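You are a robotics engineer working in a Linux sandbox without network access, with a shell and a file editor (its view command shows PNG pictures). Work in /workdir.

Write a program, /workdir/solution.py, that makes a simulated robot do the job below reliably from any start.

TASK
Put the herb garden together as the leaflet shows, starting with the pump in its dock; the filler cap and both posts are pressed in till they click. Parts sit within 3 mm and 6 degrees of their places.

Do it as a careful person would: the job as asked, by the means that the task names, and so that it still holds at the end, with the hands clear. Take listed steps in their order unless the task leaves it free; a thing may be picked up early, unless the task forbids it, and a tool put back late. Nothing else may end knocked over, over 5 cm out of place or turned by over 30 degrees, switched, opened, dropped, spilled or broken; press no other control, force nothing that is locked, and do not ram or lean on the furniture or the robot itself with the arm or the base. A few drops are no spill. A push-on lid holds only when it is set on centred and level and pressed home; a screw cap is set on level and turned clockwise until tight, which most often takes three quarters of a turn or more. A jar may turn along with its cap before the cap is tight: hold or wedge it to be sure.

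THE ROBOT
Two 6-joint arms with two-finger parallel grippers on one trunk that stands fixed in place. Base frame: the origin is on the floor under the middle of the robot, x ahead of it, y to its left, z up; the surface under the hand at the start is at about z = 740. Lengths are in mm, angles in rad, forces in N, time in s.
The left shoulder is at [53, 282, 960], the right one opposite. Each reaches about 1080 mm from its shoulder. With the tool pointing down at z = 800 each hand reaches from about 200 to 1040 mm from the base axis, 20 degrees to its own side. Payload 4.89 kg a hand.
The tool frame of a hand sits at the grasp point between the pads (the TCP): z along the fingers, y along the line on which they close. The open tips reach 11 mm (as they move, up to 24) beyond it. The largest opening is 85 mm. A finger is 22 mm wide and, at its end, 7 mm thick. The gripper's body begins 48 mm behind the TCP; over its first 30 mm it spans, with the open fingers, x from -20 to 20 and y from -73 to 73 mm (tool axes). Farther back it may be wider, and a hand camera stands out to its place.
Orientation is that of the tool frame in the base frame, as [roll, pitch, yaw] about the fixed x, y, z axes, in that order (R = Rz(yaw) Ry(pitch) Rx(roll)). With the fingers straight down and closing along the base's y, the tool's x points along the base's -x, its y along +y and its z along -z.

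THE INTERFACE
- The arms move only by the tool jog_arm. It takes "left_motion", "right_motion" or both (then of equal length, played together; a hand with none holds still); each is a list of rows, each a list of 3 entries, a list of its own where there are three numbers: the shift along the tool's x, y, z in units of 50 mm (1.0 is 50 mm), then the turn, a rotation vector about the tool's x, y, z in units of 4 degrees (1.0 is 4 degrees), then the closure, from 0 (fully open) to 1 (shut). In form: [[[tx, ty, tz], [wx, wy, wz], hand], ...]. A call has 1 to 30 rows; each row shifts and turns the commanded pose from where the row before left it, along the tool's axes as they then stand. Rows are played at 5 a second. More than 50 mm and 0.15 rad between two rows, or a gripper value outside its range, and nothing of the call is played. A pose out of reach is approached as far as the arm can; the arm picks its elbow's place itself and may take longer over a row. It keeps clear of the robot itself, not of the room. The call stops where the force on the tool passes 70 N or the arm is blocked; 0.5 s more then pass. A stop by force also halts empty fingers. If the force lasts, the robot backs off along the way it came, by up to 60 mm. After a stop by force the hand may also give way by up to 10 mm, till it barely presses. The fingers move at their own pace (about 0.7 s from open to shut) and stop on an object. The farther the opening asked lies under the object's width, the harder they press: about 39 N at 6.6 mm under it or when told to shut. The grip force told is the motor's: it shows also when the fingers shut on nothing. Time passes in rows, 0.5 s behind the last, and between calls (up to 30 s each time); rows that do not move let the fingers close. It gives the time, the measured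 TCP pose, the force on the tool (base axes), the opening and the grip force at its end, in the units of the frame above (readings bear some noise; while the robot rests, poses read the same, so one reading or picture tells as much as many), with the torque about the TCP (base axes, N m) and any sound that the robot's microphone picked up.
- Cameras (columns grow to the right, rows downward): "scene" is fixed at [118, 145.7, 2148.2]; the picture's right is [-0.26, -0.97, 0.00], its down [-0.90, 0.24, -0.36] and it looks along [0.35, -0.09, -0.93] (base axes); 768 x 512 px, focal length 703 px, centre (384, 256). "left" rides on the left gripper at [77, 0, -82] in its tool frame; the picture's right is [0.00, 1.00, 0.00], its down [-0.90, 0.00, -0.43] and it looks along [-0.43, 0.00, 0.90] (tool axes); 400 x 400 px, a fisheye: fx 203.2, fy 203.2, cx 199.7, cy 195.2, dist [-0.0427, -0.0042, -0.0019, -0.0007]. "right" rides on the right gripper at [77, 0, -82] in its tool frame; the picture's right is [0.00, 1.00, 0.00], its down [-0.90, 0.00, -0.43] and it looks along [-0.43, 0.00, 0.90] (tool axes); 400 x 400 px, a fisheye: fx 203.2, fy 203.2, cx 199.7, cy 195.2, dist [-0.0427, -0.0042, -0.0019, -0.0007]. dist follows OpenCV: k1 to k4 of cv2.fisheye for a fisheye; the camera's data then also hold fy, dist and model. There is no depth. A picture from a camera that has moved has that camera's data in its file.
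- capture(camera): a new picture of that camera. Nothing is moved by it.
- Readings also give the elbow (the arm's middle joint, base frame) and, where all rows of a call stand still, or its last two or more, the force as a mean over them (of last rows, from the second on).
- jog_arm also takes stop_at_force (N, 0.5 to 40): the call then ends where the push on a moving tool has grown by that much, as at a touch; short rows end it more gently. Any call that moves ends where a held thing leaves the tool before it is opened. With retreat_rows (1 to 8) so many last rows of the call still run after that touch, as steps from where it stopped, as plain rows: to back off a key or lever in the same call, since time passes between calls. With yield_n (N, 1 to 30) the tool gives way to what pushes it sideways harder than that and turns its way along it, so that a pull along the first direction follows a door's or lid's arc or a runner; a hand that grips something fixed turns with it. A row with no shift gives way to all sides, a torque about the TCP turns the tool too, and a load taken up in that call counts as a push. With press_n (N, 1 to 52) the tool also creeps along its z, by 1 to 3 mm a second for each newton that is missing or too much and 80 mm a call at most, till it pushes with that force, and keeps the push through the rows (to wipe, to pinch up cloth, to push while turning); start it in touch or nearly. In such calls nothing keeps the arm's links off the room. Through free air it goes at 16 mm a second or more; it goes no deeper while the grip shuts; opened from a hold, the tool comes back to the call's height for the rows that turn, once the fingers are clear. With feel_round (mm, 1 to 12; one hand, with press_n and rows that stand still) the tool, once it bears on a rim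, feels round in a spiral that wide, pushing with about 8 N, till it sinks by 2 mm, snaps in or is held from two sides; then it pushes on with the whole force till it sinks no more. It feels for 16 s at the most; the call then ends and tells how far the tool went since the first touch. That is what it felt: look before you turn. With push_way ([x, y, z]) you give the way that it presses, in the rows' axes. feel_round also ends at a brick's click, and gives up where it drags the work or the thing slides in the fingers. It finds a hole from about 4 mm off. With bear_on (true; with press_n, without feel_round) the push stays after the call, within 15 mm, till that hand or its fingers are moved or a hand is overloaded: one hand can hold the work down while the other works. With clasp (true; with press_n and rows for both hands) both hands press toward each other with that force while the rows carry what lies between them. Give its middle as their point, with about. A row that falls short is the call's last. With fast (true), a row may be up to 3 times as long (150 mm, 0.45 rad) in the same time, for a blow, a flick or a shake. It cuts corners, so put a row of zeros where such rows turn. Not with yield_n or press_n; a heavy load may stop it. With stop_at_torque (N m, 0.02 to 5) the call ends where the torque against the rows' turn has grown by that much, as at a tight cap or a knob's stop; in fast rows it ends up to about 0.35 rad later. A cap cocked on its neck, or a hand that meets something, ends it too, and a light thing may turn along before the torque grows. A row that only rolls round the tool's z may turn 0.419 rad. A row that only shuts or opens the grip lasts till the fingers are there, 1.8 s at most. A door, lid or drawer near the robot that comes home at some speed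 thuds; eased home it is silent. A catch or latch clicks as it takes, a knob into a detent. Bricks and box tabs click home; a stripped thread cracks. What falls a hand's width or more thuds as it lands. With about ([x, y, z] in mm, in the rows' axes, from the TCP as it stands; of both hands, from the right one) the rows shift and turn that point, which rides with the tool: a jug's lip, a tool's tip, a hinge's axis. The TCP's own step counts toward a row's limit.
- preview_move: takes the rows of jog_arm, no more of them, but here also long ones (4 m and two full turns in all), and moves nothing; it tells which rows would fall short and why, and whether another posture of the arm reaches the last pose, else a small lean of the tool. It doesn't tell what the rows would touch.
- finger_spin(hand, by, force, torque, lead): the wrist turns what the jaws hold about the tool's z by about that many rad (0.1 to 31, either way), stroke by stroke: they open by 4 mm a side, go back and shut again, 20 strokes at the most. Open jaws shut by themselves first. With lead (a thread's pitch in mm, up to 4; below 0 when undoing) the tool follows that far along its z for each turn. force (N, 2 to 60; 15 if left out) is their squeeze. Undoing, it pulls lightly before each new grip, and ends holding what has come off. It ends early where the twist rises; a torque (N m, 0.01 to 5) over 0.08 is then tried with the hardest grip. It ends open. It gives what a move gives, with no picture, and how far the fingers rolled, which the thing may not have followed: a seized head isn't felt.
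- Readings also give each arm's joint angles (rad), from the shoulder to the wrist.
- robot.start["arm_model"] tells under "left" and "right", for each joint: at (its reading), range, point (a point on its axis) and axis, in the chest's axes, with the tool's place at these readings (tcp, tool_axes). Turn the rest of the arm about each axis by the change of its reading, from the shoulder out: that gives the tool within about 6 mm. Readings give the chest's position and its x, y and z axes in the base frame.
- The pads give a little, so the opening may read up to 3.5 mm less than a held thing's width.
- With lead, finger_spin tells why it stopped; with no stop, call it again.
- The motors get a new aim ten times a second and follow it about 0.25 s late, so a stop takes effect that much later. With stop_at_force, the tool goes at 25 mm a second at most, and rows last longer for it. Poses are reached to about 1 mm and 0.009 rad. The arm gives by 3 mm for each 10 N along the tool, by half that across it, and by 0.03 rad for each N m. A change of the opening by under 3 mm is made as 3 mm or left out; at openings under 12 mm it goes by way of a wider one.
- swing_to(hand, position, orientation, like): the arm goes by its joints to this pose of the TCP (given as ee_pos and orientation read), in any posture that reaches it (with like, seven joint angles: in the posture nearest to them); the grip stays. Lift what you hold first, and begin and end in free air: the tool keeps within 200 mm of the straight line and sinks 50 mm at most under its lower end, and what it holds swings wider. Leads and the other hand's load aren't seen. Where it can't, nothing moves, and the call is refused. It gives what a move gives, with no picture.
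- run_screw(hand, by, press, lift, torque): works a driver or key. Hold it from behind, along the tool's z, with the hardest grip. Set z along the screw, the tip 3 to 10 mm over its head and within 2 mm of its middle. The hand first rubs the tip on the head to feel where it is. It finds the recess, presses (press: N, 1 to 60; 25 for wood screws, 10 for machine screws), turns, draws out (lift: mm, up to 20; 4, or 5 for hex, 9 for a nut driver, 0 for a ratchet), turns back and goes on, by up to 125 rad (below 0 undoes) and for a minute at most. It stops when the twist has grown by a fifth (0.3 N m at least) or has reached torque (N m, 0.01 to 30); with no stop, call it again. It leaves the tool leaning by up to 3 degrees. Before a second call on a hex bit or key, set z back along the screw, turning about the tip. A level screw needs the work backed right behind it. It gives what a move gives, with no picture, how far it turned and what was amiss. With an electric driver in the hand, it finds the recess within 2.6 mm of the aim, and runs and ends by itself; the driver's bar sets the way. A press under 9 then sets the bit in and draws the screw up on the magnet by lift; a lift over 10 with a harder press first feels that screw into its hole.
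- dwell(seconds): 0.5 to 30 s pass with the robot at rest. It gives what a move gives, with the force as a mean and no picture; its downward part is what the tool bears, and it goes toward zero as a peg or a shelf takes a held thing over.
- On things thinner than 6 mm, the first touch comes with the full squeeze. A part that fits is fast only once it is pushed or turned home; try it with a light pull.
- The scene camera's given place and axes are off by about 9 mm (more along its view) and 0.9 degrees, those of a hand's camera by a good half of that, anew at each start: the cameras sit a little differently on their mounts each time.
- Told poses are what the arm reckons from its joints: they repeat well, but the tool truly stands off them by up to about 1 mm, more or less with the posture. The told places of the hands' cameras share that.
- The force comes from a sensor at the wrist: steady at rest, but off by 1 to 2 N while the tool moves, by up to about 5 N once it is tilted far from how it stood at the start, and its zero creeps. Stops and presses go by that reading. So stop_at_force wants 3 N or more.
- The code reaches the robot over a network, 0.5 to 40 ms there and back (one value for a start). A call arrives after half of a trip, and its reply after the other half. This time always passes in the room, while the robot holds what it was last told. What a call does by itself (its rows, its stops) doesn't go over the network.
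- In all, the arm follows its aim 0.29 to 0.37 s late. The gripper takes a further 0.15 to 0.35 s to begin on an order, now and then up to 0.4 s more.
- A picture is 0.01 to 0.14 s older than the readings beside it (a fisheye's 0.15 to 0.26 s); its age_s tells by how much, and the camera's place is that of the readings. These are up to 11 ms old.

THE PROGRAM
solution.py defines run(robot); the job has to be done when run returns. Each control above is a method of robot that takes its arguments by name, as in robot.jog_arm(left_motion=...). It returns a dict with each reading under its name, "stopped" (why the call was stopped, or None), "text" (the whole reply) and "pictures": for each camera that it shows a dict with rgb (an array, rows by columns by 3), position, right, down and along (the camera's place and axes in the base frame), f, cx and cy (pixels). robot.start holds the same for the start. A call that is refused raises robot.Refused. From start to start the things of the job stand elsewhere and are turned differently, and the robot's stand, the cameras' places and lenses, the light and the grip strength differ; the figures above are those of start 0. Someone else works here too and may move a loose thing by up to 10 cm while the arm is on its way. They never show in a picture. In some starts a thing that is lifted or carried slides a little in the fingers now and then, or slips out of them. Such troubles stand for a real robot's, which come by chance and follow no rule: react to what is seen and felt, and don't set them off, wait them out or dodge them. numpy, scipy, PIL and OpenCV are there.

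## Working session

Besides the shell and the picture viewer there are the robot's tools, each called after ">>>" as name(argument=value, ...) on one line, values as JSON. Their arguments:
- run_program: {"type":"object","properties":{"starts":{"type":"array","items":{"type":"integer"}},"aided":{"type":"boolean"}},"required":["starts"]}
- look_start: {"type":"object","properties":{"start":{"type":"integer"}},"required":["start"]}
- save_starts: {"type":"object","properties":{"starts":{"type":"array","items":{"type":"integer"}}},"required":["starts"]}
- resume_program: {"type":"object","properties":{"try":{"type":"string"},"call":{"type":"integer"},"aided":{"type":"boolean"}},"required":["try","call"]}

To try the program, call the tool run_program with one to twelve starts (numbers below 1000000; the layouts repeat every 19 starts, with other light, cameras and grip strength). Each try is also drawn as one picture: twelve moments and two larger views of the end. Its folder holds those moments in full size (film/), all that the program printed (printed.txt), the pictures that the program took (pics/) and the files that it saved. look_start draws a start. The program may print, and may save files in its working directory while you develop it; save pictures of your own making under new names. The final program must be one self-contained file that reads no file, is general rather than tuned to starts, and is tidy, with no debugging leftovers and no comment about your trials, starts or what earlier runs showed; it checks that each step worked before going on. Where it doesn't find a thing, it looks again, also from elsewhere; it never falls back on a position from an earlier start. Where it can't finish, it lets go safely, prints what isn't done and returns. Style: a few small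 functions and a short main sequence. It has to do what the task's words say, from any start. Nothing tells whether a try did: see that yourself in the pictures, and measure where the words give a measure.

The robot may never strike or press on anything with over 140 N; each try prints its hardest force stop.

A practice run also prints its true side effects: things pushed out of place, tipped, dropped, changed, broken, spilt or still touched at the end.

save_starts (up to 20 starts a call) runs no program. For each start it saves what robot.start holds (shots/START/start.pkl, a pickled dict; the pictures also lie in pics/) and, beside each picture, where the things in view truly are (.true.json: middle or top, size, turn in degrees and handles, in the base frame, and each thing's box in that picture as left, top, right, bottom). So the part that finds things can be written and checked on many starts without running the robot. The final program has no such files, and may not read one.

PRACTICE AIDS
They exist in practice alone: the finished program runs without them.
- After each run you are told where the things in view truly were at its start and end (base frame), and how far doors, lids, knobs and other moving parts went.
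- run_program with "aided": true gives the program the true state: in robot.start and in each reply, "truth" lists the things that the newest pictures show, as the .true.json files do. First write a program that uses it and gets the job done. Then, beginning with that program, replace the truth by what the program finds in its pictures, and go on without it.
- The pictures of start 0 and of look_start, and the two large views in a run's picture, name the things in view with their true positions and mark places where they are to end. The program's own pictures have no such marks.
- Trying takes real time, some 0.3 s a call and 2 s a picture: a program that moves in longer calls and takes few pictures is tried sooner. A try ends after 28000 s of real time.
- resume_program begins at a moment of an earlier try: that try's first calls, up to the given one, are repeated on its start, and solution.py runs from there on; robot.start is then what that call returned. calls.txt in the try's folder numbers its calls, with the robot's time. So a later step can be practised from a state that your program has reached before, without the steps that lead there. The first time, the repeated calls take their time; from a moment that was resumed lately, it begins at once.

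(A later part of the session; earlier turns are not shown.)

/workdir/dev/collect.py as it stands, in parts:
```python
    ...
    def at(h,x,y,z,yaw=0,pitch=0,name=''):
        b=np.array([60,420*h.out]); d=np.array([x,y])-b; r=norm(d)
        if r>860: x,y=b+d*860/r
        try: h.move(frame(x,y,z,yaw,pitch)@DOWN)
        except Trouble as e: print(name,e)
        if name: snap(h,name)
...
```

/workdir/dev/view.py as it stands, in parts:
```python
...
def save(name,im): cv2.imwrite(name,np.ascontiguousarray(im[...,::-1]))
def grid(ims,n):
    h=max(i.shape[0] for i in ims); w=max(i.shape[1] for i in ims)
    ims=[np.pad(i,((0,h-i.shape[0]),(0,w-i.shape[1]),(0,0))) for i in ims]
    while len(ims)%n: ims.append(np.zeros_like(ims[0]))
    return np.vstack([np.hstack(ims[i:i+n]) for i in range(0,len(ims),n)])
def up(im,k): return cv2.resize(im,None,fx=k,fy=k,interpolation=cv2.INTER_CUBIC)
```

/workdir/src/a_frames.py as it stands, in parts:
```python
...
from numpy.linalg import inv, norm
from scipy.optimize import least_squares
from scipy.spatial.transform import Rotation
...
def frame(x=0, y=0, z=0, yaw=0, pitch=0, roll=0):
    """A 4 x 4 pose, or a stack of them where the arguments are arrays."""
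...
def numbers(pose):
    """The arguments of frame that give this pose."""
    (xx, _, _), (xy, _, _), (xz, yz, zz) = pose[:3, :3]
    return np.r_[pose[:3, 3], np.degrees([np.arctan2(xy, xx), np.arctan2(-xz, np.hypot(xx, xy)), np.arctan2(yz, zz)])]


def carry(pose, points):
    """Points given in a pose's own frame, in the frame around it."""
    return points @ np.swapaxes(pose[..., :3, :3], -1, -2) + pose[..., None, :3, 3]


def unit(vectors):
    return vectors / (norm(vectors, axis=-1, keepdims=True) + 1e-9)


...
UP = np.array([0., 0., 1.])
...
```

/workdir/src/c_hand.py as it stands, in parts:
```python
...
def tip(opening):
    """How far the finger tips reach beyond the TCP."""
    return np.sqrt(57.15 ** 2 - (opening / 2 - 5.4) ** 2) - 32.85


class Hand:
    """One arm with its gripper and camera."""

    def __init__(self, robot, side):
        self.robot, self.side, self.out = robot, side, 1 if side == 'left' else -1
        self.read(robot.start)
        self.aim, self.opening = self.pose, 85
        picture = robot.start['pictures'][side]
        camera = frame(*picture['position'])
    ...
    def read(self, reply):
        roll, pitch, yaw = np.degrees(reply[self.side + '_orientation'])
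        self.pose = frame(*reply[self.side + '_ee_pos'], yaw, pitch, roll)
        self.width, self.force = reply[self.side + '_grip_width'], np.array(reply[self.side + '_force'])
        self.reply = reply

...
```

```bash
cd /workdir && sed -i 's/^from scipy.optimize import least_squares/from scipy.ndimage import gaussian_filter1d, map_coordinates\nfrom scipy.optimize import least_squares/' src/a_frames.py && cat > src/b_vision.py <<'E'
# ---------------------------------------------------------------- seeing

GREEN, WHITE, BLUE, RED, BLACK, BROWN = range(6)


def tints(rgb):
    """One map for each colour, bright where the picture has that colour."""
    r, g, b = rgb.astype(float).transpose(2, 0, 1)
    return np.stack([g - (r + b) / 2, np.minimum(r, b), (b - r) / 2, (r - g) / 2,
                     -90 * np.log(np.maximum(r, b) + 30), np.minimum(3 * (r - g), 150 - r)])


def edges(colour, rings, hole=False):
    """Points on the edges of a solid (or hole) whose corners lie in these level rings.

    A row holds the point, the normals of the two faces that meet there, and the solid's colour."""
    around, upward = np.roll(rings, -1, 1) - rings, np.diff(rings, axis=0)
    walls = unit(np.cross(around[:-1], upward)) * (-1 if hole else 1)
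    lid = np.broadcast_to(UP, walls[:1].shape)
    faces = np.concatenate([-lid, walls, lid])
    groups = [(rings, around, faces[:-1], faces[1:]), (rings[:-1], upward, np.roll(walls, 1, 1), walls)]
    rows = []
    for group in groups[:1 if hole else 2]:
        for start, run, a, b in zip(*(part.reshape(-1, 3) for part in group)):
            count = int(norm(run) ** 0.6 / 1.6) + 1
            rows += [np.r_[start + run * (i + 0.5) / count, a, b, colour] for i in range(count)]
    return np.array(rows)


def turned(colour, *profile, at=(0, 0), hole=False):
    """A round solid from pairs of height and radius."""
    turn = np.radians(np.arange(0, 360, 15))
    rings = [np.c_[at[0] + r * np.cos(turn), at[1] + r * np.sin(turn), 0 * turn + z] for z, r in profile]
    return edges(colour, np.array(rings), hole)


def block(colour, length, width, foot, top, at=(0, 0), hole=False):
    corners = np.array([[1, -1], [1, 1], [-1, 1], [-1, -1]]) * (length / 2, width / 2) + at
    return edges(colour, np.array([np.c_[corners, [z] * 4] for z in (foot, top)]), hole)


class View:
    """A picture of a hand's camera, with the hand itself blanked out."""

    def __init__(self, hand, picture):
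        self.hand, self.pose, self.lens = hand, hand.pose, picture
        blank = np.full(picture['rgb'].shape[:2], 1, np.uint8)
        cv2.circle(blank, (round(picture['cx']), round(picture['cy'])), round(picture['f']), 0, -1)
        for *centre, radius in fingers(hand.width):
            seen = carry(inv(hand.mount), np.array([centre]))
            size = picture['f'] * (radius + 4) / norm(seen)
            cv2.circle(blank, tuple(self.pixels(seen)[0].astype(int).tolist()), int(size), 1, -1)
        self.tints = np.where(blank, np.nan, tints(picture['rgb']))

    def camera(self):
        return self.pose @ self.hand.mount

    def pixels(self, points):
        """Where points given in the camera's frame show in the picture."""
        lens, aside = self.lens, norm(points[..., :2], axis=-1, keepdims=True) + 1e-9
        angle = np.minimum(np.arctan2(aside, points[..., 2:]), 1.4)
        bent = angle * np.polyval([*lens['dist'][::-1], 1], angle ** 2)
        return points[..., :2] * bent / aside * (lens['f'], lens['fy']) + (lens['cx'], lens['cy'])

    def tint(self, colours, pixels):
        where = np.broadcast_arrays(colours, pixels[..., 1], pixels[..., 0])
        return map_coordinates(self.tints, where, order=1, cval=np.nan)

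    def outline(self, shape, poses):
        """The shape's outline at each pose: the pose's index, the points, their outward directions and colours."""
        eyes = (inv(poses) @ self.camera())[:, :3, 3]
        points, a, b = shape[:, :3], shape[:, 3:6], shape[:, 6:9]
        facing_a, facing_b = (eyes @ n.T - (points * n).sum(1) for n in (a, b))
        i, k = np.nonzero(facing_a * facing_b < 0)
        return i, points[k], unit(a[k] * abs(facing_b[i, k, None]) + b[k] * abs(facing_a[i, k, None])), shape[k, 9]


def match(shape, poses, views, probe=2.):
    """For each pose, the share of the shape's outline that shows with the right colour inside."""
    hits, seen, whole = np.zeros((3, len(poses)))
    for view in views:
        i, points, outward, colours = view.outline(shape, poses)
        pairs = points[:, None] + outward[:, None] * np.array([[-probe], [probe]])
        inner, outer = view.tint(colours[:, None], view.pixels(carry((inv(view.camera()) @ poses)[i], pairs))).T
        contrast = np.tanh((inner - outer) / 25)
        hits += np.bincount(i, np.nan_to_num(contrast), len(poses))
        seen += np.bincount(i, np.isfinite(contrast), len(poses))
        whole += np.bincount(i, minlength=len(poses))
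    return hits / np.maximum(seen, 0.5 * whole / len(views) + 1)


def trace(shape, pose, view, reach):
    """Outline points of the shape, the edges seen within reach (pixels) of them, and the directions across."""
    _, points, outward, colours = view.outline(shape, pose[None])
    placed = inv(view.camera()) @ pose
    expected = view.pixels(carry(placed, points))
    across = unit(view.pixels(carry(placed, points + outward)) - expected)
    steps = np.arange(-reach - 1.5, reach + 1.6, 0.1)
    profiles = view.tint(colours[:, None], expected[:, None] + across[:, None] * steps[:, None])
    slopes = np.nan_to_num(-10 * gaussian_filter1d(profiles, 7, axis=1, order=1, mode='nearest'))
    offsets = steps[slopes.argmax(1)]
    good = (abs(offsets) < reach) & (slopes.max(1) > 3) & np.isfinite(profiles).all(1)
    return points[good], (expected + across * offsets[:, None])[good], across[good]


def fit(shape, pose, views, spread, mount_spread=(0,) * 6, reaches=(4, 2.5, 1.5, 1.5)):
    """The pose at which the shape's outline lies on the edges in the views.

    The spreads tell how far the pose and the camera's mount may be off; the mount is corrected too."""
    scale = np.r_[spread, mount_spread, 0.4]
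    free, hand = np.nonzero(scale)[0], views[-1].hand
    first, mount, shifts = pose, hand.mount, np.zeros(len(scale))

    def apply(values):
        shifts[free] = values * scale[free]
        hand.mount = mount @ frame(*shifts[6:12])
        return first @ frame(*shifts[:6])

    def misfit(values, traces):
        trial = apply(values)
        return np.concatenate([0.3 * values] + [
            ((view.pixels(carry(inv(view.camera()) @ trial, points)) - found) * across).sum(1) + shifts[12]
            for view, (points, found, across) in zip(views, traces)])

    values = np.zeros(len(free))
    for reach in reaches:
        traces = [trace(shape, pose, view, reach) for view in views]
        values = least_squares(misfit, values, args=(traces,), loss='cauchy', f_scale=0.25 * reach, max_nfev=20).x
        pose = apply(values)
    return pose


def peaks(shape, around, views, span, step, turns, count, apart):
    """The poses on a grid about the given one that match best, at some distance from one another."""
    x, y = (np.arange(-(half // step), half // step + 1) * step for half in span)
    x, y, yaw = (axis.ravel() for axis in np.meshgrid(x, y, turns))
    poses = frame(x, y) @ around @ frame(yaw=yaw)
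    sparse = shape[np.random.default_rng(0).permutation(len(shape))[:200]]
    scores = np.concatenate([match(sparse, poses[i:i + 4000], views, 0.7 * step + 1) for i in range(0, len(poses), 4000)])
    best = []
    while len(best) < count and scores.max() > 0:
        best.append(poses[scores.argmax()])
        scores[norm(poses[:, :3, 3] - best[-1][:3, 3], axis=1) < apart] = 0
    return best

E
python - <<'E'
s=open('/workdir/src/c_hand.py').read()
s=s.replace('''class Hand:''','''def fingers(opening):
    """Balls (centre and radius, in the tool's frame) that fill the two fingers."""
    side, end = opening / 2, tip(opening)
    pads = [(x, side + 4, end - back, 4) for x in (-7, 0, 7) for back in (4, 12, 22, 33)]
    links = [(side + 7, end - 14), (side + 12, end - 27), (side + 17, end - 39), (side + 23, end - 51),
             (side + 7, end - 45), (side / 2 + 10, end / 2 - 61), (side / 2 + 40, end - 67)]
    balls = np.array(pads + [(x, y, z, 8) for x in (-6, 6) for y, z in links])
    return np.vstack([balls, balls * (1, -1, 1, 1)])


class Hand:''')
open('/workdir/src/c_hand.py','w').write(s)
E
cat > dev/off.py <<'E'
import glob,pickle,time,sys
sys.path.insert(0,'/workdir/dev')
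for f in sorted(glob.glob('/workdir/src/[a-e]_*.py')): exec(compile(open(f).read(),f,'exec'))
from view import save,grid,up
np.set_printoptions(precision=2,suppress=True,linewidth=200)
class H: pass
def load(f):
    L=pickle.load(open(f,'rb')); hands={}
    for l in L:
        h=hands.setdefault(l['side'],H())
        if not hasattr(h,'mount'): h.mount=h.first=l['mount']
        h.pose,h.width=l['pose'],l['width']; l['view']=View(h,l['pic'])
    T={}
    for l in L:
        for t in l['truth'] or []: T[(t['name'],tuple(t['centre']))]=t
    return L,hands,list(T.values())
V=lambda L,*n,side=None:[l['view'] for l in L if l['name'] in n and side in (None,l['side'])]
def draw(view,items,k=2,mask=False):
    im=view.lens['rgb'].copy()
    if mask: im[np.isnan(view.tints[0])]+=np.array([60,0,0],np.uint8)
    im=up(im,k).copy()
    for shape,pose in items:
        _,P,_,_=view.outline(shape,pose[None])
        for u in view.pixels(carry(inv(view.camera())@pose,P)): cv2.circle(im,tuple(np.round(((u+.5)*k-.5)*16).astype(int).tolist()),10,(255,0,255),-1,shift=4)
    return im[::-1,::-1]
E
cat > dev/t1.py <<'E'
exec(open('/workdir/dev/off.py').read())
deck=np.vstack([block(GREEN,310,132,8.5,12)]+[turned(GREEN,(8.5,r),(12,r),at=at,hole=True) for at,r in [((x,22),19.3) for x in (-84,-28,28,84)]+[((-100,-36),7.3),((100,-36),13)]])
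tank=np.vstack([block(WHITE,310,132,0,68),block(BLUE,38,48,3,11,at=(129,13)),block(BLUE,32,42,3,11,at=(129,13),hole=True)])
MS=(6,6,6,.6,.6,.6); out={}
for f in sorted(glob.glob('/workdir/runs/008_*/log.pkl')):
    L,hands,T=load(f); t0=time.time(); h=hands['left']
    p=peaks(deck,frame(780,230,744),V(L,'over'),(200,230),12,range(-30,31,5),1,100)[0]
    p=peaks(deck,p,V(L,'over'),(12,12),4,range(-4,5,2),1,100)[0]; t1=time.time()
    d=[t for t in T if t['name']=='grow deck'][0]
    res=[]
    for vs in (V(L,'deck','deck2','over'),V(L,'deck')[::2]+V(L,'over')[:1]):
        h.mount=h.first
        q=fit(deck,p,vs,(10,10,0,3,0,0),MS,(14,9,6,4,2.5,1.5,1.5))
        res.append((numbers(inv(h.first)@h.mount),numbers(q)[[0,1,3]]-[*d['centre'][:2],d['yaw']],match(deck,q[None],vs)[0]))
        if len(res)==1: out[f,'left']=h.mount; out[f,'deck']=q
    h.mount=out[f,'left']
    print(f[-16:-8],numbers(p)[[0,1,3]]-[*d['centre'][:2],d['yaw']],'t',round(t1-t0,1),round(time.time()-t1,1))
    for r in res: print('   ',*r)
    p=peaks(tank,frame(820,-20,740,-90),V(L,'over'),(200,200),12,range(-30,31,5),1,100)[0]
    p=peaks(tank,p,V(L,'over'),(12,12),4,range(-4,5,2),1,100)[0]
    q=fit(tank,p,V(L,'tankL','over'),(10,10,0,3,0,0)); out[f,'tank']=q
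    h=hands['right']; q2=fit(tank,q,V(L,'tank'),(3,3,0,1,0,0),MS,(14,9,6,4,2.5,1.5,1.5)); out[f,'right']=h.mount; out[f,'tankR']=q2
    print('    tank',numbers(p)[[0,1,3]],numbers(q)[[0,1,3]],numbers(q2)[[0,1,3]],numbers(inv(h.first)@h.mount),match(tank,q2[None],V(L,'tank')))
    if f.endswith('23/log.pkl'): save('/workdir/tmp/a.png',grid([draw(v,[(deck,out[f,'deck']),(tank,q if v.hand is hands['left'] else q2)],mask=True)[:600] for v in V(L,'deck')[2:3]+V(L,'tankL')[1:]+V(L,'tank')[:2]],2))
pickle.dump(out,open('/workdir/dev/cal.pkl','wb'))
E
python dev/t1.py
```

```text
_start19 [2. 5. 0.] t 1.6 0.8
    [-1.46 -5.54  7.22  0.21 -0.34 -0.02] [ 0.06 -0.81 -0.44] 0.7466819900331391
    [-1.58 -5.55  7.15  0.27 -0.32 -0.03] [ 0.07 -0.79 -0.51] 0.7477017701991401
    tank [744. -16. -90.] [744.74 -13.51 -89.94] [744.74 -14.37 -90.32] [-3.43 -1.14 -1.36 -0.1  -0.22  0.07] [0.82]
_start21 [-7.  4. -1.] t 1.4 0.8
    [-5.86  1.47 13.62 -0.16  0.3  -0.35] [ 0.28 -0.89  0.4 ] 0.7819641219213377
    [-5.69  1.39 13.64 -0.28  0.26 -0.36] [ 0.27 -0.91  0.5 ] 0.7856494105008793
    tank [896. -64. -90.] [895.74 -63.59 -90.03] [895.05 -63.89 -90.16] [-1.31  2.83  4.07 -0.11 -0.47 -0.12] [0.78]
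_start22 [ 1.  2. -1.] t 1.4 0.8
    [-6.14  1.44 -4.73 -0.19  0.61 -0.22] [-0.26 -0.4   0.26] 0.8363388272816125
    [-5.99  1.9  -4.73  0.1   0.55 -0.1 ] [-0.2  -0.47 -0.06] 0.8446097403211005
    tank [744.  84. -90.] [745.09  86.35 -89.94] [744.85  85.5  -90.02] [ 2.26  1.07 -7.35 -0.13 -0.54  0.24] [0.8]
_start23 [ 7. -3. -1.] t 1.4 0.8
    [  0.94  -1.71 -19.24   0.42   0.32  -0.13] [-0.17 -1.2  -0.48] 0.650027383387104
    [  1.07  -1.66 -19.22  -0.25   0.35  -0.1 ] [-0.22 -1.13  0.19] 0.6641575138659047
    tank [ 796. -116.  -90.] [ 794.06 -115.28  -89.83] [ 794.92 -113.98  -90.32] [ -3.4   -3.32 -13.62  -0.27  -0.4    0.02] [0.75]
_start25 [ 4. -3.  0.] t 1.3 0.7
    [ 2.18 -0.76 -8.45 -0.53  0.16  0.21] [-0.06  0.52 -0.18] 0.7215984110266178
    [ 2.06 -0.62 -8.46 -0.46  0.2   0.24] [-0.06  0.57 -0.24] 0.7327995610869134
    tank [896. -16. -90.] [895.83 -13.18 -89.73] [895.1  -12.69 -90.09] [-4.59 -3.66 -7.82  0.   -0.   -0.19] [0.77]
_start26 [ 6.  2. -1.] t 1.4 0.8
    [ 2.4  -6.61 -3.15 -0.62 -0.37 -0.24] [-0.57 -0.13 -0.46] 0.8043777880628883
    [ 2.53 -6.6  -3.11 -0.87 -0.4  -0.22] [-0.53 -0.11 -0.21] 0.8232316121309841
    tank [ 796. -116.  -90.] [ 794.83 -113.86  -90.  ] [ 794.68 -113.36  -89.98] [ 1.68 -5.01  3.78  0.16  0.06 -0.29] [0.73]
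_start27 [ 2. -2.  0.] t 1.3 0.8
    [-1.02 -0.51 -4.02 -0.76  0.25  0.08] [0.27 0.41 0.17] 0.8140223066470924
    [-0.89 -0.44 -4.1  -0.71  0.22  0.11] [0.28 0.51 0.11] 0.8047929738736883
    tank [848. -16. -90.] [845.78 -13.48 -89.76] [844.4  -13.42 -89.78] [-3.46  0.66  6.37  0.09 -0.   -0.67] [0.82]
_start31 [ 0. -1.  1.] t 1.3 0.7
    [ 0.99 -0.83  1.86  0.23  0.11 -0.24] [-0.37 -0.33  0.12] 0.7672217726369699
    [ 1.34 -0.65  1.83 -0.07  0.05 -0.16] [-0.19 -0.31  0.35] 0.7731633251515933
    tank [ 848. -116.  -90.] [ 845.2  -113.59  -89.87] [ 844.9  -115.01  -90.47] [-3.55 -6.5  -8.89 -0.03 -0.51 -0.16] [0.75]
_start34 [ 2.  0. -1.] t 1.3 0.8
    [-0.52 -3.13  2.58  0.16 -0.19 -0.2 ] [-0.13 -1.07 -0.5 ] 0.8346515076101647
    [-0.45 -3.1   2.48  0.05 -0.2  -0.19] [-0.2  -1.01 -0.4 ] 0.8383702412382484
    tank [796. -16. -90.] [794.3  -13.59 -90.21] [794.05 -13.66 -90.33] [ 2.66 -0.76 -5.34  0.05  0.07 -0.32] [0.78]
_start37 [ 3. -4.  0.] t 1.3 0.8
    [ 2.99 -3.41  7.34 -0.02  0.32  0.13] [-0.4  -0.61 -0.49] 0.8326837504926603
    [ 2.96 -2.97  7.34  0.16  0.32  0.26] [-0.44 -0.59 -0.69] 0.84585884166743
    tank [796.  36. -90.] [795.02  36.17 -89.86] [794.25  36.97 -89.52] [ 0.94  3.87 -1.03  0.09  0.05  0.13] [0.78]
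```

View /workdir/tmp/a.png

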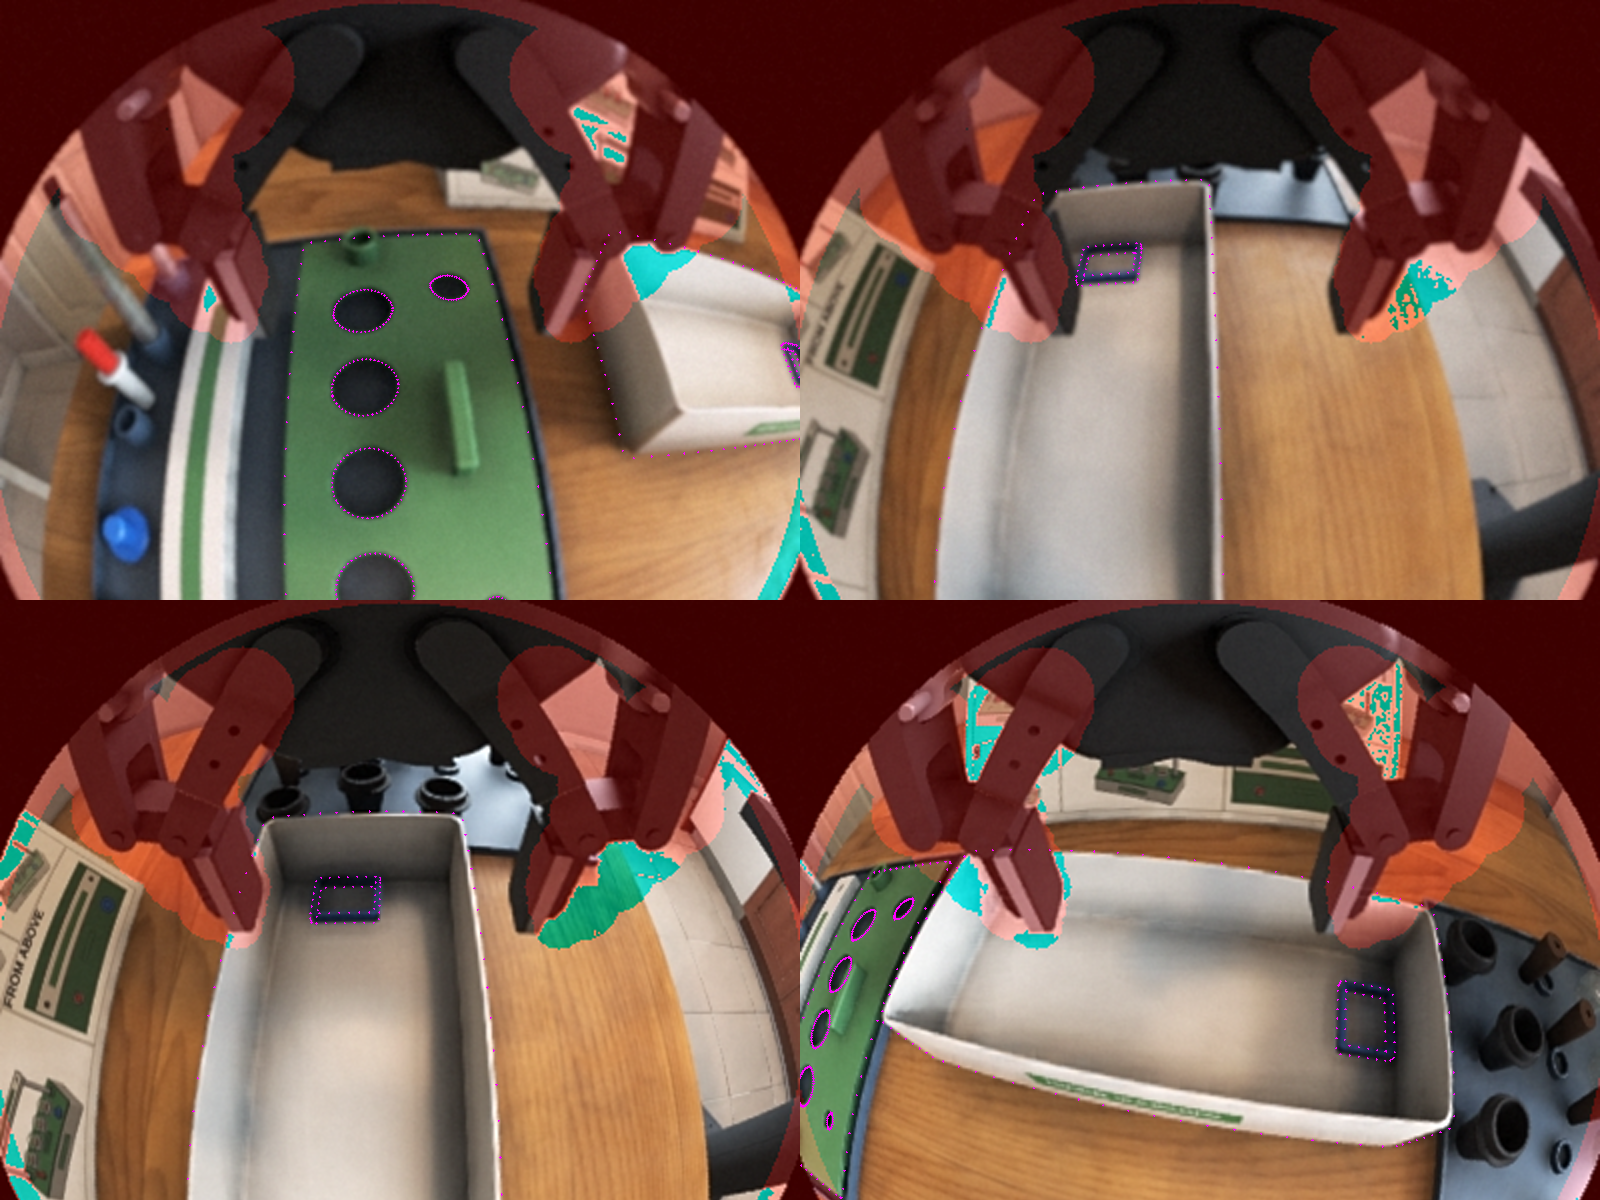

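```bash
cd /workdir && python - <<'E'
s=open('/workdir/src/c_hand.py').read()
s=s.replace('''def fingers(opening):
    """Balls (centre and radius, in the tool's frame) that fill the two fingers."""''','''def gripper(opening):
    """Balls (centre and radius, in the tool's frame) that fill the fingers and the palm."""''')
s=s.replace('''    balls = np.array(pads + [(x, y, z, 8) for x in (-6, 6) for y, z in links])''','''    palm = [(x, y, -82, 20) for x in (-19, 19) for y in (8, 26)]
    balls = np.array(pads + [(x, y, z, 8) for x in (-6, 6) for y, z in links] + palm)''')
open('/workdir/src/c_hand.py','w').write(s)
s=open('/workdir/src/b_vision.py').read()
s=s.replace("fingers(hand.width)","gripper(hand.width)")
open('/workdir/src/b_vision.py','w').write(s)
E
cat > dev/t2.py <<'E'
exec(open('/workdir/dev/off.py').read())
deck=np.vstack([block(GREEN,310,132,8.5,12)]+[turned(GREEN,(8.5,r),(12,r),at=at,hole=True) for at,r in [((x,22),19.3) for x in (-84,-28,28,84)]+[((-100,-36),7.3),((100,-36),13)]])
cal=pickle.load(open('/workdir/dev/cal.pkl','rb'))
for f in sorted(glob.glob('/workdir/runs/008_*/log.pkl')):
    L,hands,T=load(f); h=hands['left']; h.mount=cal[f,'left']; vs=V(L,'deck','deck2','over','row'); q=cal[f,'deck']
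    tr=[trace(deck,q,v,2) for v in vs]; m0=h.mount; lens=dict(vs[0].lens)
    def res(x):
        h.mount=m0@frame(*x[:6]); p=q@frame(x[6],x[7],x[8],x[9]); r=[]
        for v,(P,F,A) in zip(vs,tr):
            v.lens=dict(lens,f=lens['f']*(1+x[10]/100),fy=lens['fy']*(1+x[10]/100),cx=lens['cx']+x[11],cy=lens['cy']+x[12])
            r.append(((v.pixels(carry(inv(v.camera())@p,P))-F)*A).sum(1)+x[13])
        return np.concatenate(r)
    for free in ([0,1,2,3,4,5,6,7,9,13],[0,1,2,3,4,5,6,7,9,10,11,12,13]):
        def g(v): x=np.zeros(14); x[free]=v; return res(x)
        s=least_squares(g,np.zeros(len(free)),loss='cauchy',f_scale=.3); print(f[-10:-8],s.x,np.median(abs(s.fun)).round(3))
E
python dev/t2.py
```

```text
19 [ 0.12  0.08 -0.02  0.08 -0.04  0.02  0.01 -0.   -0.09  0.12] 0.192
19 [ 0.09  0.09  0.08  0.06  0.01 -0.21  0.   -0.   -0.07 -0.03  0.12  0.77  0.13] 0.19
21 [ 0.12  0.1  -0.13  0.05 -0.04  0.02  0.01  0.01 -0.07 -0.12] 0.21
21 [ 0.11  0.13  0.25  0.04  0.2  -0.26  0.    0.01 -0.03 -0.13  0.81  0.97 -0.12] 0.206
22 [ 0.25  0.3  -0.13  0.06 -0.07  0.07  0.01  0.02 -0.09 -0.03] 0.183
22 [ 0.26  0.24  0.21  0.1   0.29 -0.    0.01  0.   -0.09 -0.11  1.26  0.18 -0.03] 0.181
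23 [ 0.13  0.07 -0.16 -0.01 -0.03  0.01  0.01  0.01 -0.01  0.28] 0.247
23 [ 0.   -0.1   1.03 -0.03  0.05 -0.18  0.   -0.    0.02 -0.41  0.16  0.53  0.29] 0.246
25 [ 0.09  0.16 -0.15  0.18 -0.04  0.03  0.02 -0.01 -0.2   0.1 ] 0.211
25 [ 0.08  0.24  0.55  0.14 -0.12 -0.36  0.01 -0.01 -0.17 -0.23 -0.3   1.42  0.11] 0.212
26 [-0.04  0.02  0.01  0.03  0.01  0.   -0.01 -0.01 -0.03  0.06] 0.179
26 [-0.05  0.14 -0.14 -0.01  0.02 -0.29 -0.   -0.   -0.    0.05  0.01  1.08  0.06] 0.186
27 [ 0.08  0.16 -0.1   0.06 -0.02  0.03  0.01  0.01 -0.08 -0.06] 0.192
27 [ 0.08  0.19 -0.01  0.05  0.25 -0.33  0.01 -0.   -0.05 -0.03  0.93  1.27 -0.06] 0.19
31 [-0.02  0.05 -0.03  0.1  -0.01  0.01  0.01 -0.01 -0.09 -0.06] 0.242
31 [ 0.04  0.25 -0.56  0.03  0.02 -0.48  0.02 -0.   -0.04  0.19  0.11  1.81 -0.05] 0.24
34 [-0.11 -0.04  0.01 -0.05  0.04 -0.01 -0.01 -0.01  0.05 -0.03] 0.239
34 [-0.12 -0.    0.01 -0.07 -0.   -0.19 -0.01 -0.01  0.06 -0.   -0.15  0.63 -0.03] 0.236
37 [ 0.02  0.2   0.07  0.11 -0.02  0.05  0.02 -0.01 -0.12  0.03] 0.201
37 [-0.    0.24 -0.11  0.1  -0.02 -0.15  0.01 -0.01 -0.11  0.06 -0.05  0.71  0.03] 0.2
```

```bash
cd /workdir && cat > dev/shapes.py <<'E'
S=dict(
pump=np.vstack([block(BLACK,40,30,0,38),turned(BLUE,(38,5),(50,5))]),
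bar=np.vstack([block(WHITE,304,40,0,16),block(GREEN,200,14,15.9,16)]+[turned(WHITE,(15,5.4),(16,5.4),at=(x,0),hole=True) for x in (-134,134)]),
cap=np.vstack([turned(BLUE,(7,17),(9.5,17)),turned(BLUE,(9.5,9),(25,9))]),
float=np.vstack([turned(WHITE,(20,6.5),(46,6.5)),turned(WHITE,(46,11),(50,11)),turned(RED,(50,7),(81,7))]),
post=np.vstack([turned(WHITE,(25,8),(152,8)),turned(BLACK,(152,4),(166,4))]),
pellet=turned(BROWN,(0,10),(54,13.5)),
basket=np.vstack([turned(BLACK,(0,13),(36,18)),turned(BLACK,(36,21),(38,21)),turned(BLACK,(38,19),(47.5,19))]),
dome=turned(WHITE,(0,23),(22,23),(28,20),(33,12),(35,3)))
NM=dict(pump='water pump',bar='light bar',cap='filler cap',float='float stick',post='x',pellet='peat pellet',basket='grow basket',dome='sprout dome')
E
cat > dev/t3.py <<'E'
exec(open('/workdir/dev/off.py').read()); exec(open('/workdir/dev/shapes.py').read())
cal=pickle.load(open('/workdir/dev/cal.pkl','rb')); res={}
for f in sorted(glob.glob('/workdir/runs/008_*/log.pkl')):
    L,hands,T=load(f); t0=time.time()
    for s,h in hands.items(): h.mount=cal[f,s]
    for l in L: h=hands[l['side']]; h.pose,h.width=l['pose'],l['width']; l['view']=View(h,l['pic'])
    deck,tank=cal[f,'deck'],cal[f,'tank']; line=f[-10:-8]
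    for k in sys.argv[1:]:
        n=dict(post=2,pellet=4,basket=4,dome=4).get(k,1)
        if n==4: vs=V(L,'tray'); c=frame(tank[0,3]-30,tank[1,3]-340,744); span=(250,190)
        else: vs=V(L,'row')+V(L,'deck2')[1:]; c=deck@frame(0,160); span=(220,110)
        out=[]; E=[]
        for p in peaks(S[k],c,vs,span,5,[0],n+2,20 if k!='bar' else 60):
            q=fit(S[k],p,vs,(3,3,3,3 if k in('pump','bar') else 0,0,0)); sc=match(S[k],q[None],vs)[0]
            tt=[np.r_[t['centre'][:2],t['foot_top_z'][0]] for t in T if t['name']==NM[k]]
            e=min((q[:3,3]-t for t in tt),key=norm) if tt else (inv(deck)@q)[:3,3]
            out.append((sc,e,q))
        out.sort(key=lambda o:-o[0]); res[f,k]=[o[2] for o in out[:n]]
        line+=f' | {k} '+' '.join('%.2f'%o[0] for o in out[:n])+' (%.2f) '%(out[n][0] if len(out)>n else 0)+' '.join(str(o[1].round(1)) for o in out[:n])
    print(line,round(time.time()-t0))
try: old=pickle.load(open('/workdir/dev/found.pkl','rb'))
except: old={}
pickle.dump({**old,**res},open('/workdir/dev/found.pkl','wb'))
E
python dev/t3.py pump bar cap float post; python dev/t3.py basket; python dev/t3.py pellet;  python dev/t3.py dome
```

```text
19 | pump 0.58 (0.25) [-0.2 -1.1 -0.5] | bar 0.92 (0.48) [-0.1 -0.  -1.1] | cap 0.63 (0.32) [-58.  171.7  -1.4] | float 0.61 (0.30) [ 0.3 -1.  -2.3] | post 0.63 0.62 (0.32) [136.3 172.3  -2.8] [ 75.3 171.9  -0.9] 4
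21 | pump 0.61 (0.28) [ 0.3  0.1 -1. ] | bar 0.96 (0.45) [ 0.5 -0.7 -1.4] | cap 0.69 (0.35) [-58.1 171.8  -1.5] | float 0.59 (0.25) [ 0.1 -0.7 -2.7] | post 0.59 0.59 (0.53) [ 75.6 172.6  -4.6] [129.6 171.9   0.2] 4
22 | pump 0.62 (0.26) [ 0.1 -0.7 -0.6] | bar 0.95 (0.50) [-0.5 -0.2 -1.4] | cap 0.64 (0.33) [-58.2 171.8  -1.2] | float 0.57 (0.34) [-0.  -1.  -2.5] | post 0.64 0.53 (0.26) [134. 172.   1.] [ 75.9 172.5  -3.8] 4
23 | pump 0.57 (0.24) [-0.5 -0.7 -0.4] | bar 0.90 (0.49) [-0.4 -1.4 -1. ] | cap 0.62 (0.30) [ 0.3 -1.1 -1.6] | float 0.61 (0.37) [-0.3 -1.7 -2.8] | post 0.64 0.62 (0.32) [135.4 172.1  -1.6] [ 75.3 172.1  -2.2] 4
25 | pump 0.65 (0.26) [ 0.2 -0.2 -0.8] | bar 0.90 (0.46) [ 0.4 -0.1 -1.1] | cap 0.60 (0.31) [-58.  171.4  -1.5] | float 0.56 (0.28) [-0.5  0.3 -2.1] | post 0.58 0.54 (0.24) [135.  171.9  -1.9] [ 75.1 172.1  -2.2] 4
26 | pump 0.75 (0.26) [-0.6 -0.7  0.8] | bar 0.93 (0.52) [-0.4  0.4 -0.9] | cap 0.61 (0.28) [-58.3 171.6  -0.6] | float 0.57 (0.32) [-1.  -0.1 -2.1] | post 0.60 0.54 (0.24) [ 75.1 172.2  -2.3] [134.8 172.2  -2.1] 4
27 | pump 0.66 (0.24) [-0.1 -0.2 -0.2] | bar 0.95 (0.50) [ 0.1  0.4 -1.4] | cap 0.66 (0.32) [-58.2 171.5  -1.4] | float 0.57 (0.31) [-0.3  0.1 -2.5] | post 0.67 0.59 (0.28) [134.7 172.   -0.3] [ 75.  171.9  -3.9] 4
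31 | pump 0.66 (0.26) [-0.2 -0.3 -0.1] | bar 0.94 (0.48) [-0.2 -0.  -1.1] | cap 0.63 (0.18) [-58.5 171.2  -1.2] | float 0.56 (0.25) [-0.2 -0.6 -2.2] | post 0.61 0.52 (0.40) [134.2 172.3  -0.3] [ 74.3 172.1  -2.8] 4
34 | pump 0.61 (0.21) [ 0.4 -0.4 -0.3] | bar 0.95 (0.47) [ 0.7 -1.2 -0.9] | cap 0.63 (0.36) [-58.3 171.4  -1.2] | float 0.60 (0.32) [ 0.2 -0.7 -2.3] | post 0.65 0.61 (0.30) [135.9 172.2  -1.8] [ 74.2 171.7  -0.1] 4
37 | pump 0.65 (0.26) [ 0.3 -0.8  0. ] | bar 0.94 (0.51) [-0.1 -0.7 -0.9] | cap 0.60 (0.37) [-58.3 171.4  -0.8] | float 0.58 (0.30) [ 0.1 -1.2 -2. ] | post 0.59 0.56 (0.21) [131.5 171.4   0. ] [ 74.6 171.7  -0.4] 4
19 | basket 0.64 0.54 0.52 0.51 (0.49) [ 0.6 -3.9  8. ] [-3.6 -1.  -1.8] [-1.2  8.7 -0.4] [-2.4 -4.  -1.3] 1
21 | basket 0.59 0.58 0.47 0.45 (0.33) [-4.6  0.5 -4.9] [ 1.8  0.1 -6. ] [1.1 7.5 4. ] [ 2.6  0.1 -5.2] 1
22 | basket 0.58 0.53 0.52 0.41 (0.41) [ 1.6  2.5 -3.6] [-3.3 -2.3  4.8] [3.8 0.3 6.9] [159.7 -24.4 -20.4] 1
23 | basket 0.59 0.58 0.48 0.38 (0.30) [-5.1  2.5  7. ] [-2.2 -1.  -2.7] [-3.  -2.  -2.5] [3.5 3.1 4.4] 1
25 | basket 0.64 0.58 0.58 0.47 (0.40) [ 0.6 -1.8 -3. ] [-3.8 -0.1 -3.5] [-3.7 -0.8 -0.2] [111.4  49.5 -10.8] 1
26 | basket 0.55 0.55 0.54 0.52 (0.43) [-0.1 -3.4 -2. ] [ 2.6 -2.1  5.7] [ 3.   0.7 -4. ] [ 4.4 -1.8 -6.1] 1
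27 | basket 0.63 0.58 0.56 0.52 (0.40) [-0.9 -4.7  3.3] [-1.8 -3.6  1.9] [-4.4 -3.1  3.9] [-7.4 -1.3  7.1] 1
31 | basket 0.63 0.57 0.52 0.45 (0.33) [-2.  -3.6  1. ] [-2.7  5.  -9. ] [-3.2 -4.8  2.3] [ 0.5 -2.2 -6. ] 1
34 | basket 0.63 0.61 0.58 0.56 (0.31) [3.8 1.6 7.4] [-0.5 -1.8 -2.4] [-0.1 -3.1 -2.5] [ 1.6 -1.3 -3.9] 1
37 | basket 0.64 0.60 0.57 0.53 (0.44) [ 1.6 -3.7 -0.8] [-3.6 -1.   4.3] [ -1.9  -5.7 -11.1] [-4.5  3.9  4. ] 1
19 | pellet 0.80 0.79 0.76 0.70 (0.48) [-1.6 -1.   0.1] [-1.2 -1.9 -0.6] [-1.8  0.7 -2.3] [-3.9  0.1  6.3] 1
21 | pellet 0.95 0.95 0.90 0.80 (0.50) [-0.5 -0.6 -0.1] [-1.4  0.5 -0.7] [-0.3 -0.1  0.4] [-0.2 -0.8 -0.2] 1
22 | pellet 0.85 0.82 0.78 0.72 (0.46) [-1.8 -0.3  3.7] [-1.2 -1.   1. ] [-1.  -0.8 -0. ] [-0.6 -0.6 -0.7] 1
23 | pellet 0.86 0.84 0.81 0.74 (0.48) [-1.2 -0.1 -0.1] [-1.7  0.4 -0. ] [-0.6 -0.3 -0.9] [-0.1 -0.4 -0.5] 1
25 | pellet 0.87 0.85 0.82 0.81 (0.34) [-1.4  1.3 -2. ] [-1.8  0.8 -3. ] [-2.1  2.1 -1.2] [-2.6  1.1  2.3] 1
26 | pellet 0.93 0.87 0.87 0.76 (0.50) [-1.3 -0.5  0.1] [-0.8 -0.7  0.4] [-1.3 -0.4  0.5] [ 0.2 -1.2 -1.6] 1
27 | pellet 0.87 0.86 0.69 0.66 (0.48) [-0.5 -0.1 -1.6] [-0.1  0.5  0.6] [ 0.5 -0.5  2.5] [-0.1  0.8 -1. ] 1
31 | pellet 0.87 0.82 0.79 0.76 (0.39) [-2.5 -1.9  2.4] [-2.7 -0.9  1.8] [-2.9  0.6  2.7] [-1.7 -1.   0.3] 1
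34 | pellet 0.90 0.83 0.74 0.51 (0.40) [-1.8  0.6  0.4] [-2.3 -0.1 -0.4] [-0.8 -0.6 -1.7] [  9.9 122.   -1.3] 1
37 | pellet 0.83 0.76 0.67 0.56 (0.36) [-2.1  0.9  1.5] [1.3 0.3 1.3] [-0.2 -0.1 -0.8] [ 2.1  0.5 -4.2] 1
19 | dome 0.62 0.45 0.43 0.32 (0.31) [-0.3 -3.1 -1.7] [-2.4 -2.8 -2.4] [-20.7  -7.6  -2.7] [-121.7  -34.9   -7. ] 1
21 | dome 0.84 0.77 0.59 0.37 (0.37) [ 1.1 -2.2 -1.4] [ 0.1 -2.  -1. ] [-1.  -1.6  1. ] [-15.  -13.7 -12.6] 1
22 | dome 0.62 0.52 0.41 0.40 (0.37) [-0.5 -1.7 -1.4] [-1.4 -2.4  0.4] [ 12.3 -12.7   1.8] [12.4 -9.5  6.6] 1
23 | dome 0.62 0.50 0.45 0.36 (0.30) [ 0.5 -2.1 -1.9] [-0.7 -3.6 -2.1] [-15.7  -7.4   5.6] [-118.2  -92.2   -6.6] 1
25 | dome 0.62 0.43 0.39 0.33 (0.25) [ 1.5 -2.8 -4.7] [-1.4 -9.8  4.2] [-2.3 -0.2 -1. ] [-103.2   -7.9   -6.7] 1
26 | dome 0.50 0.40 0.37 0.28 (0.28) [ 0.4 -3.2 -3.2] [-13.  -11.9   0.2] [  7.3 -12.9   0.6] [-117.    69.6   -5.9] 1
27 | dome 0.56 0.35 0.23 0.23 (0.22) [ 2.3 -0.6 -2.3] [-0.2 -0.6 -1.2] [-27.8  81.5  -6.3] [-26.2 -16.1 -13.9] 1
31 | dome 0.53 0.47 0.38 0.35 (0.30) [ 1.7 -5.1 -5.4] [-4.9 -0.9  5.2] [-133.7   85.7   -3.5] [-134.7  -74.3   -3.8] 1
34 | dome 0.56 0.46 0.43 0.40 (0.36) [-1.6 -2.7 -2.2] [-15.   -5.5   8.9] [-2.2 -2.6 -2.2] [-119.    75.9    0.6] 1
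37 | dome 0.40 0.39 0.38 0.35 (0.35) [-112.   -59.7   -0.4] [-11.4  -7.8   1. ] [-110.2  -18.1   -0.4] [  9.1 -13.3   0.9] 1
```

```bash
cd /workdir && cat >> dev/off.py <<'E'
def crop(view,c,half=40,n=200,items=(),tint=None):
    cam=view.camera(); d=unit(np.array(c)-cam[:3,3]); r=unit(np.cross(d,UP)+1e-6); dn=np.cross(d,r)
    a=(np.arange(n)-n/2+.5)*2*half/n
    P=np.array(c)+a[None,:,None]*r+a[:,None,None]*dn
    m=view.pixels(carry(inv(cam),P)).astype(np.float32)
    src=view.lens['rgb'] if tint is None else np.repeat(np.clip(np.nan_to_num(view.tints[tint[0]]*tint[1]+tint[2]),0,255).astype(np.uint8)[...,None],3,2)
    im=cv2.remap(src,m[...,0],m[...,1],cv2.INTER_CUBIC)
    D=norm(np.array(c)-cam[:3,3])
    for shape,pose in items:
        Q=carry(pose,view.outline(shape,pose[None])[1])-cam[:3,3]; Q=Q*(D/(Q@d))[:,None]
        for u in np.c_[Q@r,Q@dn]*n/2/half+n/2-.5: cv2.circle(im,tuple(np.round(u*16).astype(int).tolist()),8,(255,0,255),-1,shift=4)
    return im
def loadcal(f):
    cal=pickle.load(open('/workdir/dev/cal.pkl','rb')); L,hands,T=load(f)
    for s,h in hands.items(): h.mount=cal[f,s]
    for l in L: h=hands[l['side']]; h.pose,h.width=l['pose'],l['width']; l['view']=View(h,l['pic'])
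    return L,hands,T
E
cat > dev/t4.py <<'E'
exec(open('/workdir/dev/off.py').read()); exec(open('/workdir/dev/shapes.py').read())
ims=[]
for s in (19,26,37):
    L,hands,T=loadcal(f'/workdir/runs/008_start{s}/log.pkl'); hv=V(L,'hover',side='right'); tv=V(L,'tray')
    for k,vs in (('basket',[hv[0],tv[1]]),('dome',[hv[4],tv[1]])):
        tt=sorted([t for t in T if t['name']==NM[k]],key=lambda t:-t['centre'][1])
        for t,v in ((tt[0],vs[0]),(tt[1],hv[1 if k=='basket' else 5]),(tt[0],vs[1]),(tt[1],vs[1]),(tt[2],vs[1]),(tt[3],vs[1])):
            ims.append(crop(v,t['centre'],45,250,[(S[k],frame(*t['centre'][:2],744))]))
save('/workdir/tmp/a.png',grid(ims,6))
E
python dev/t4.py
```

```text
(no output)
```

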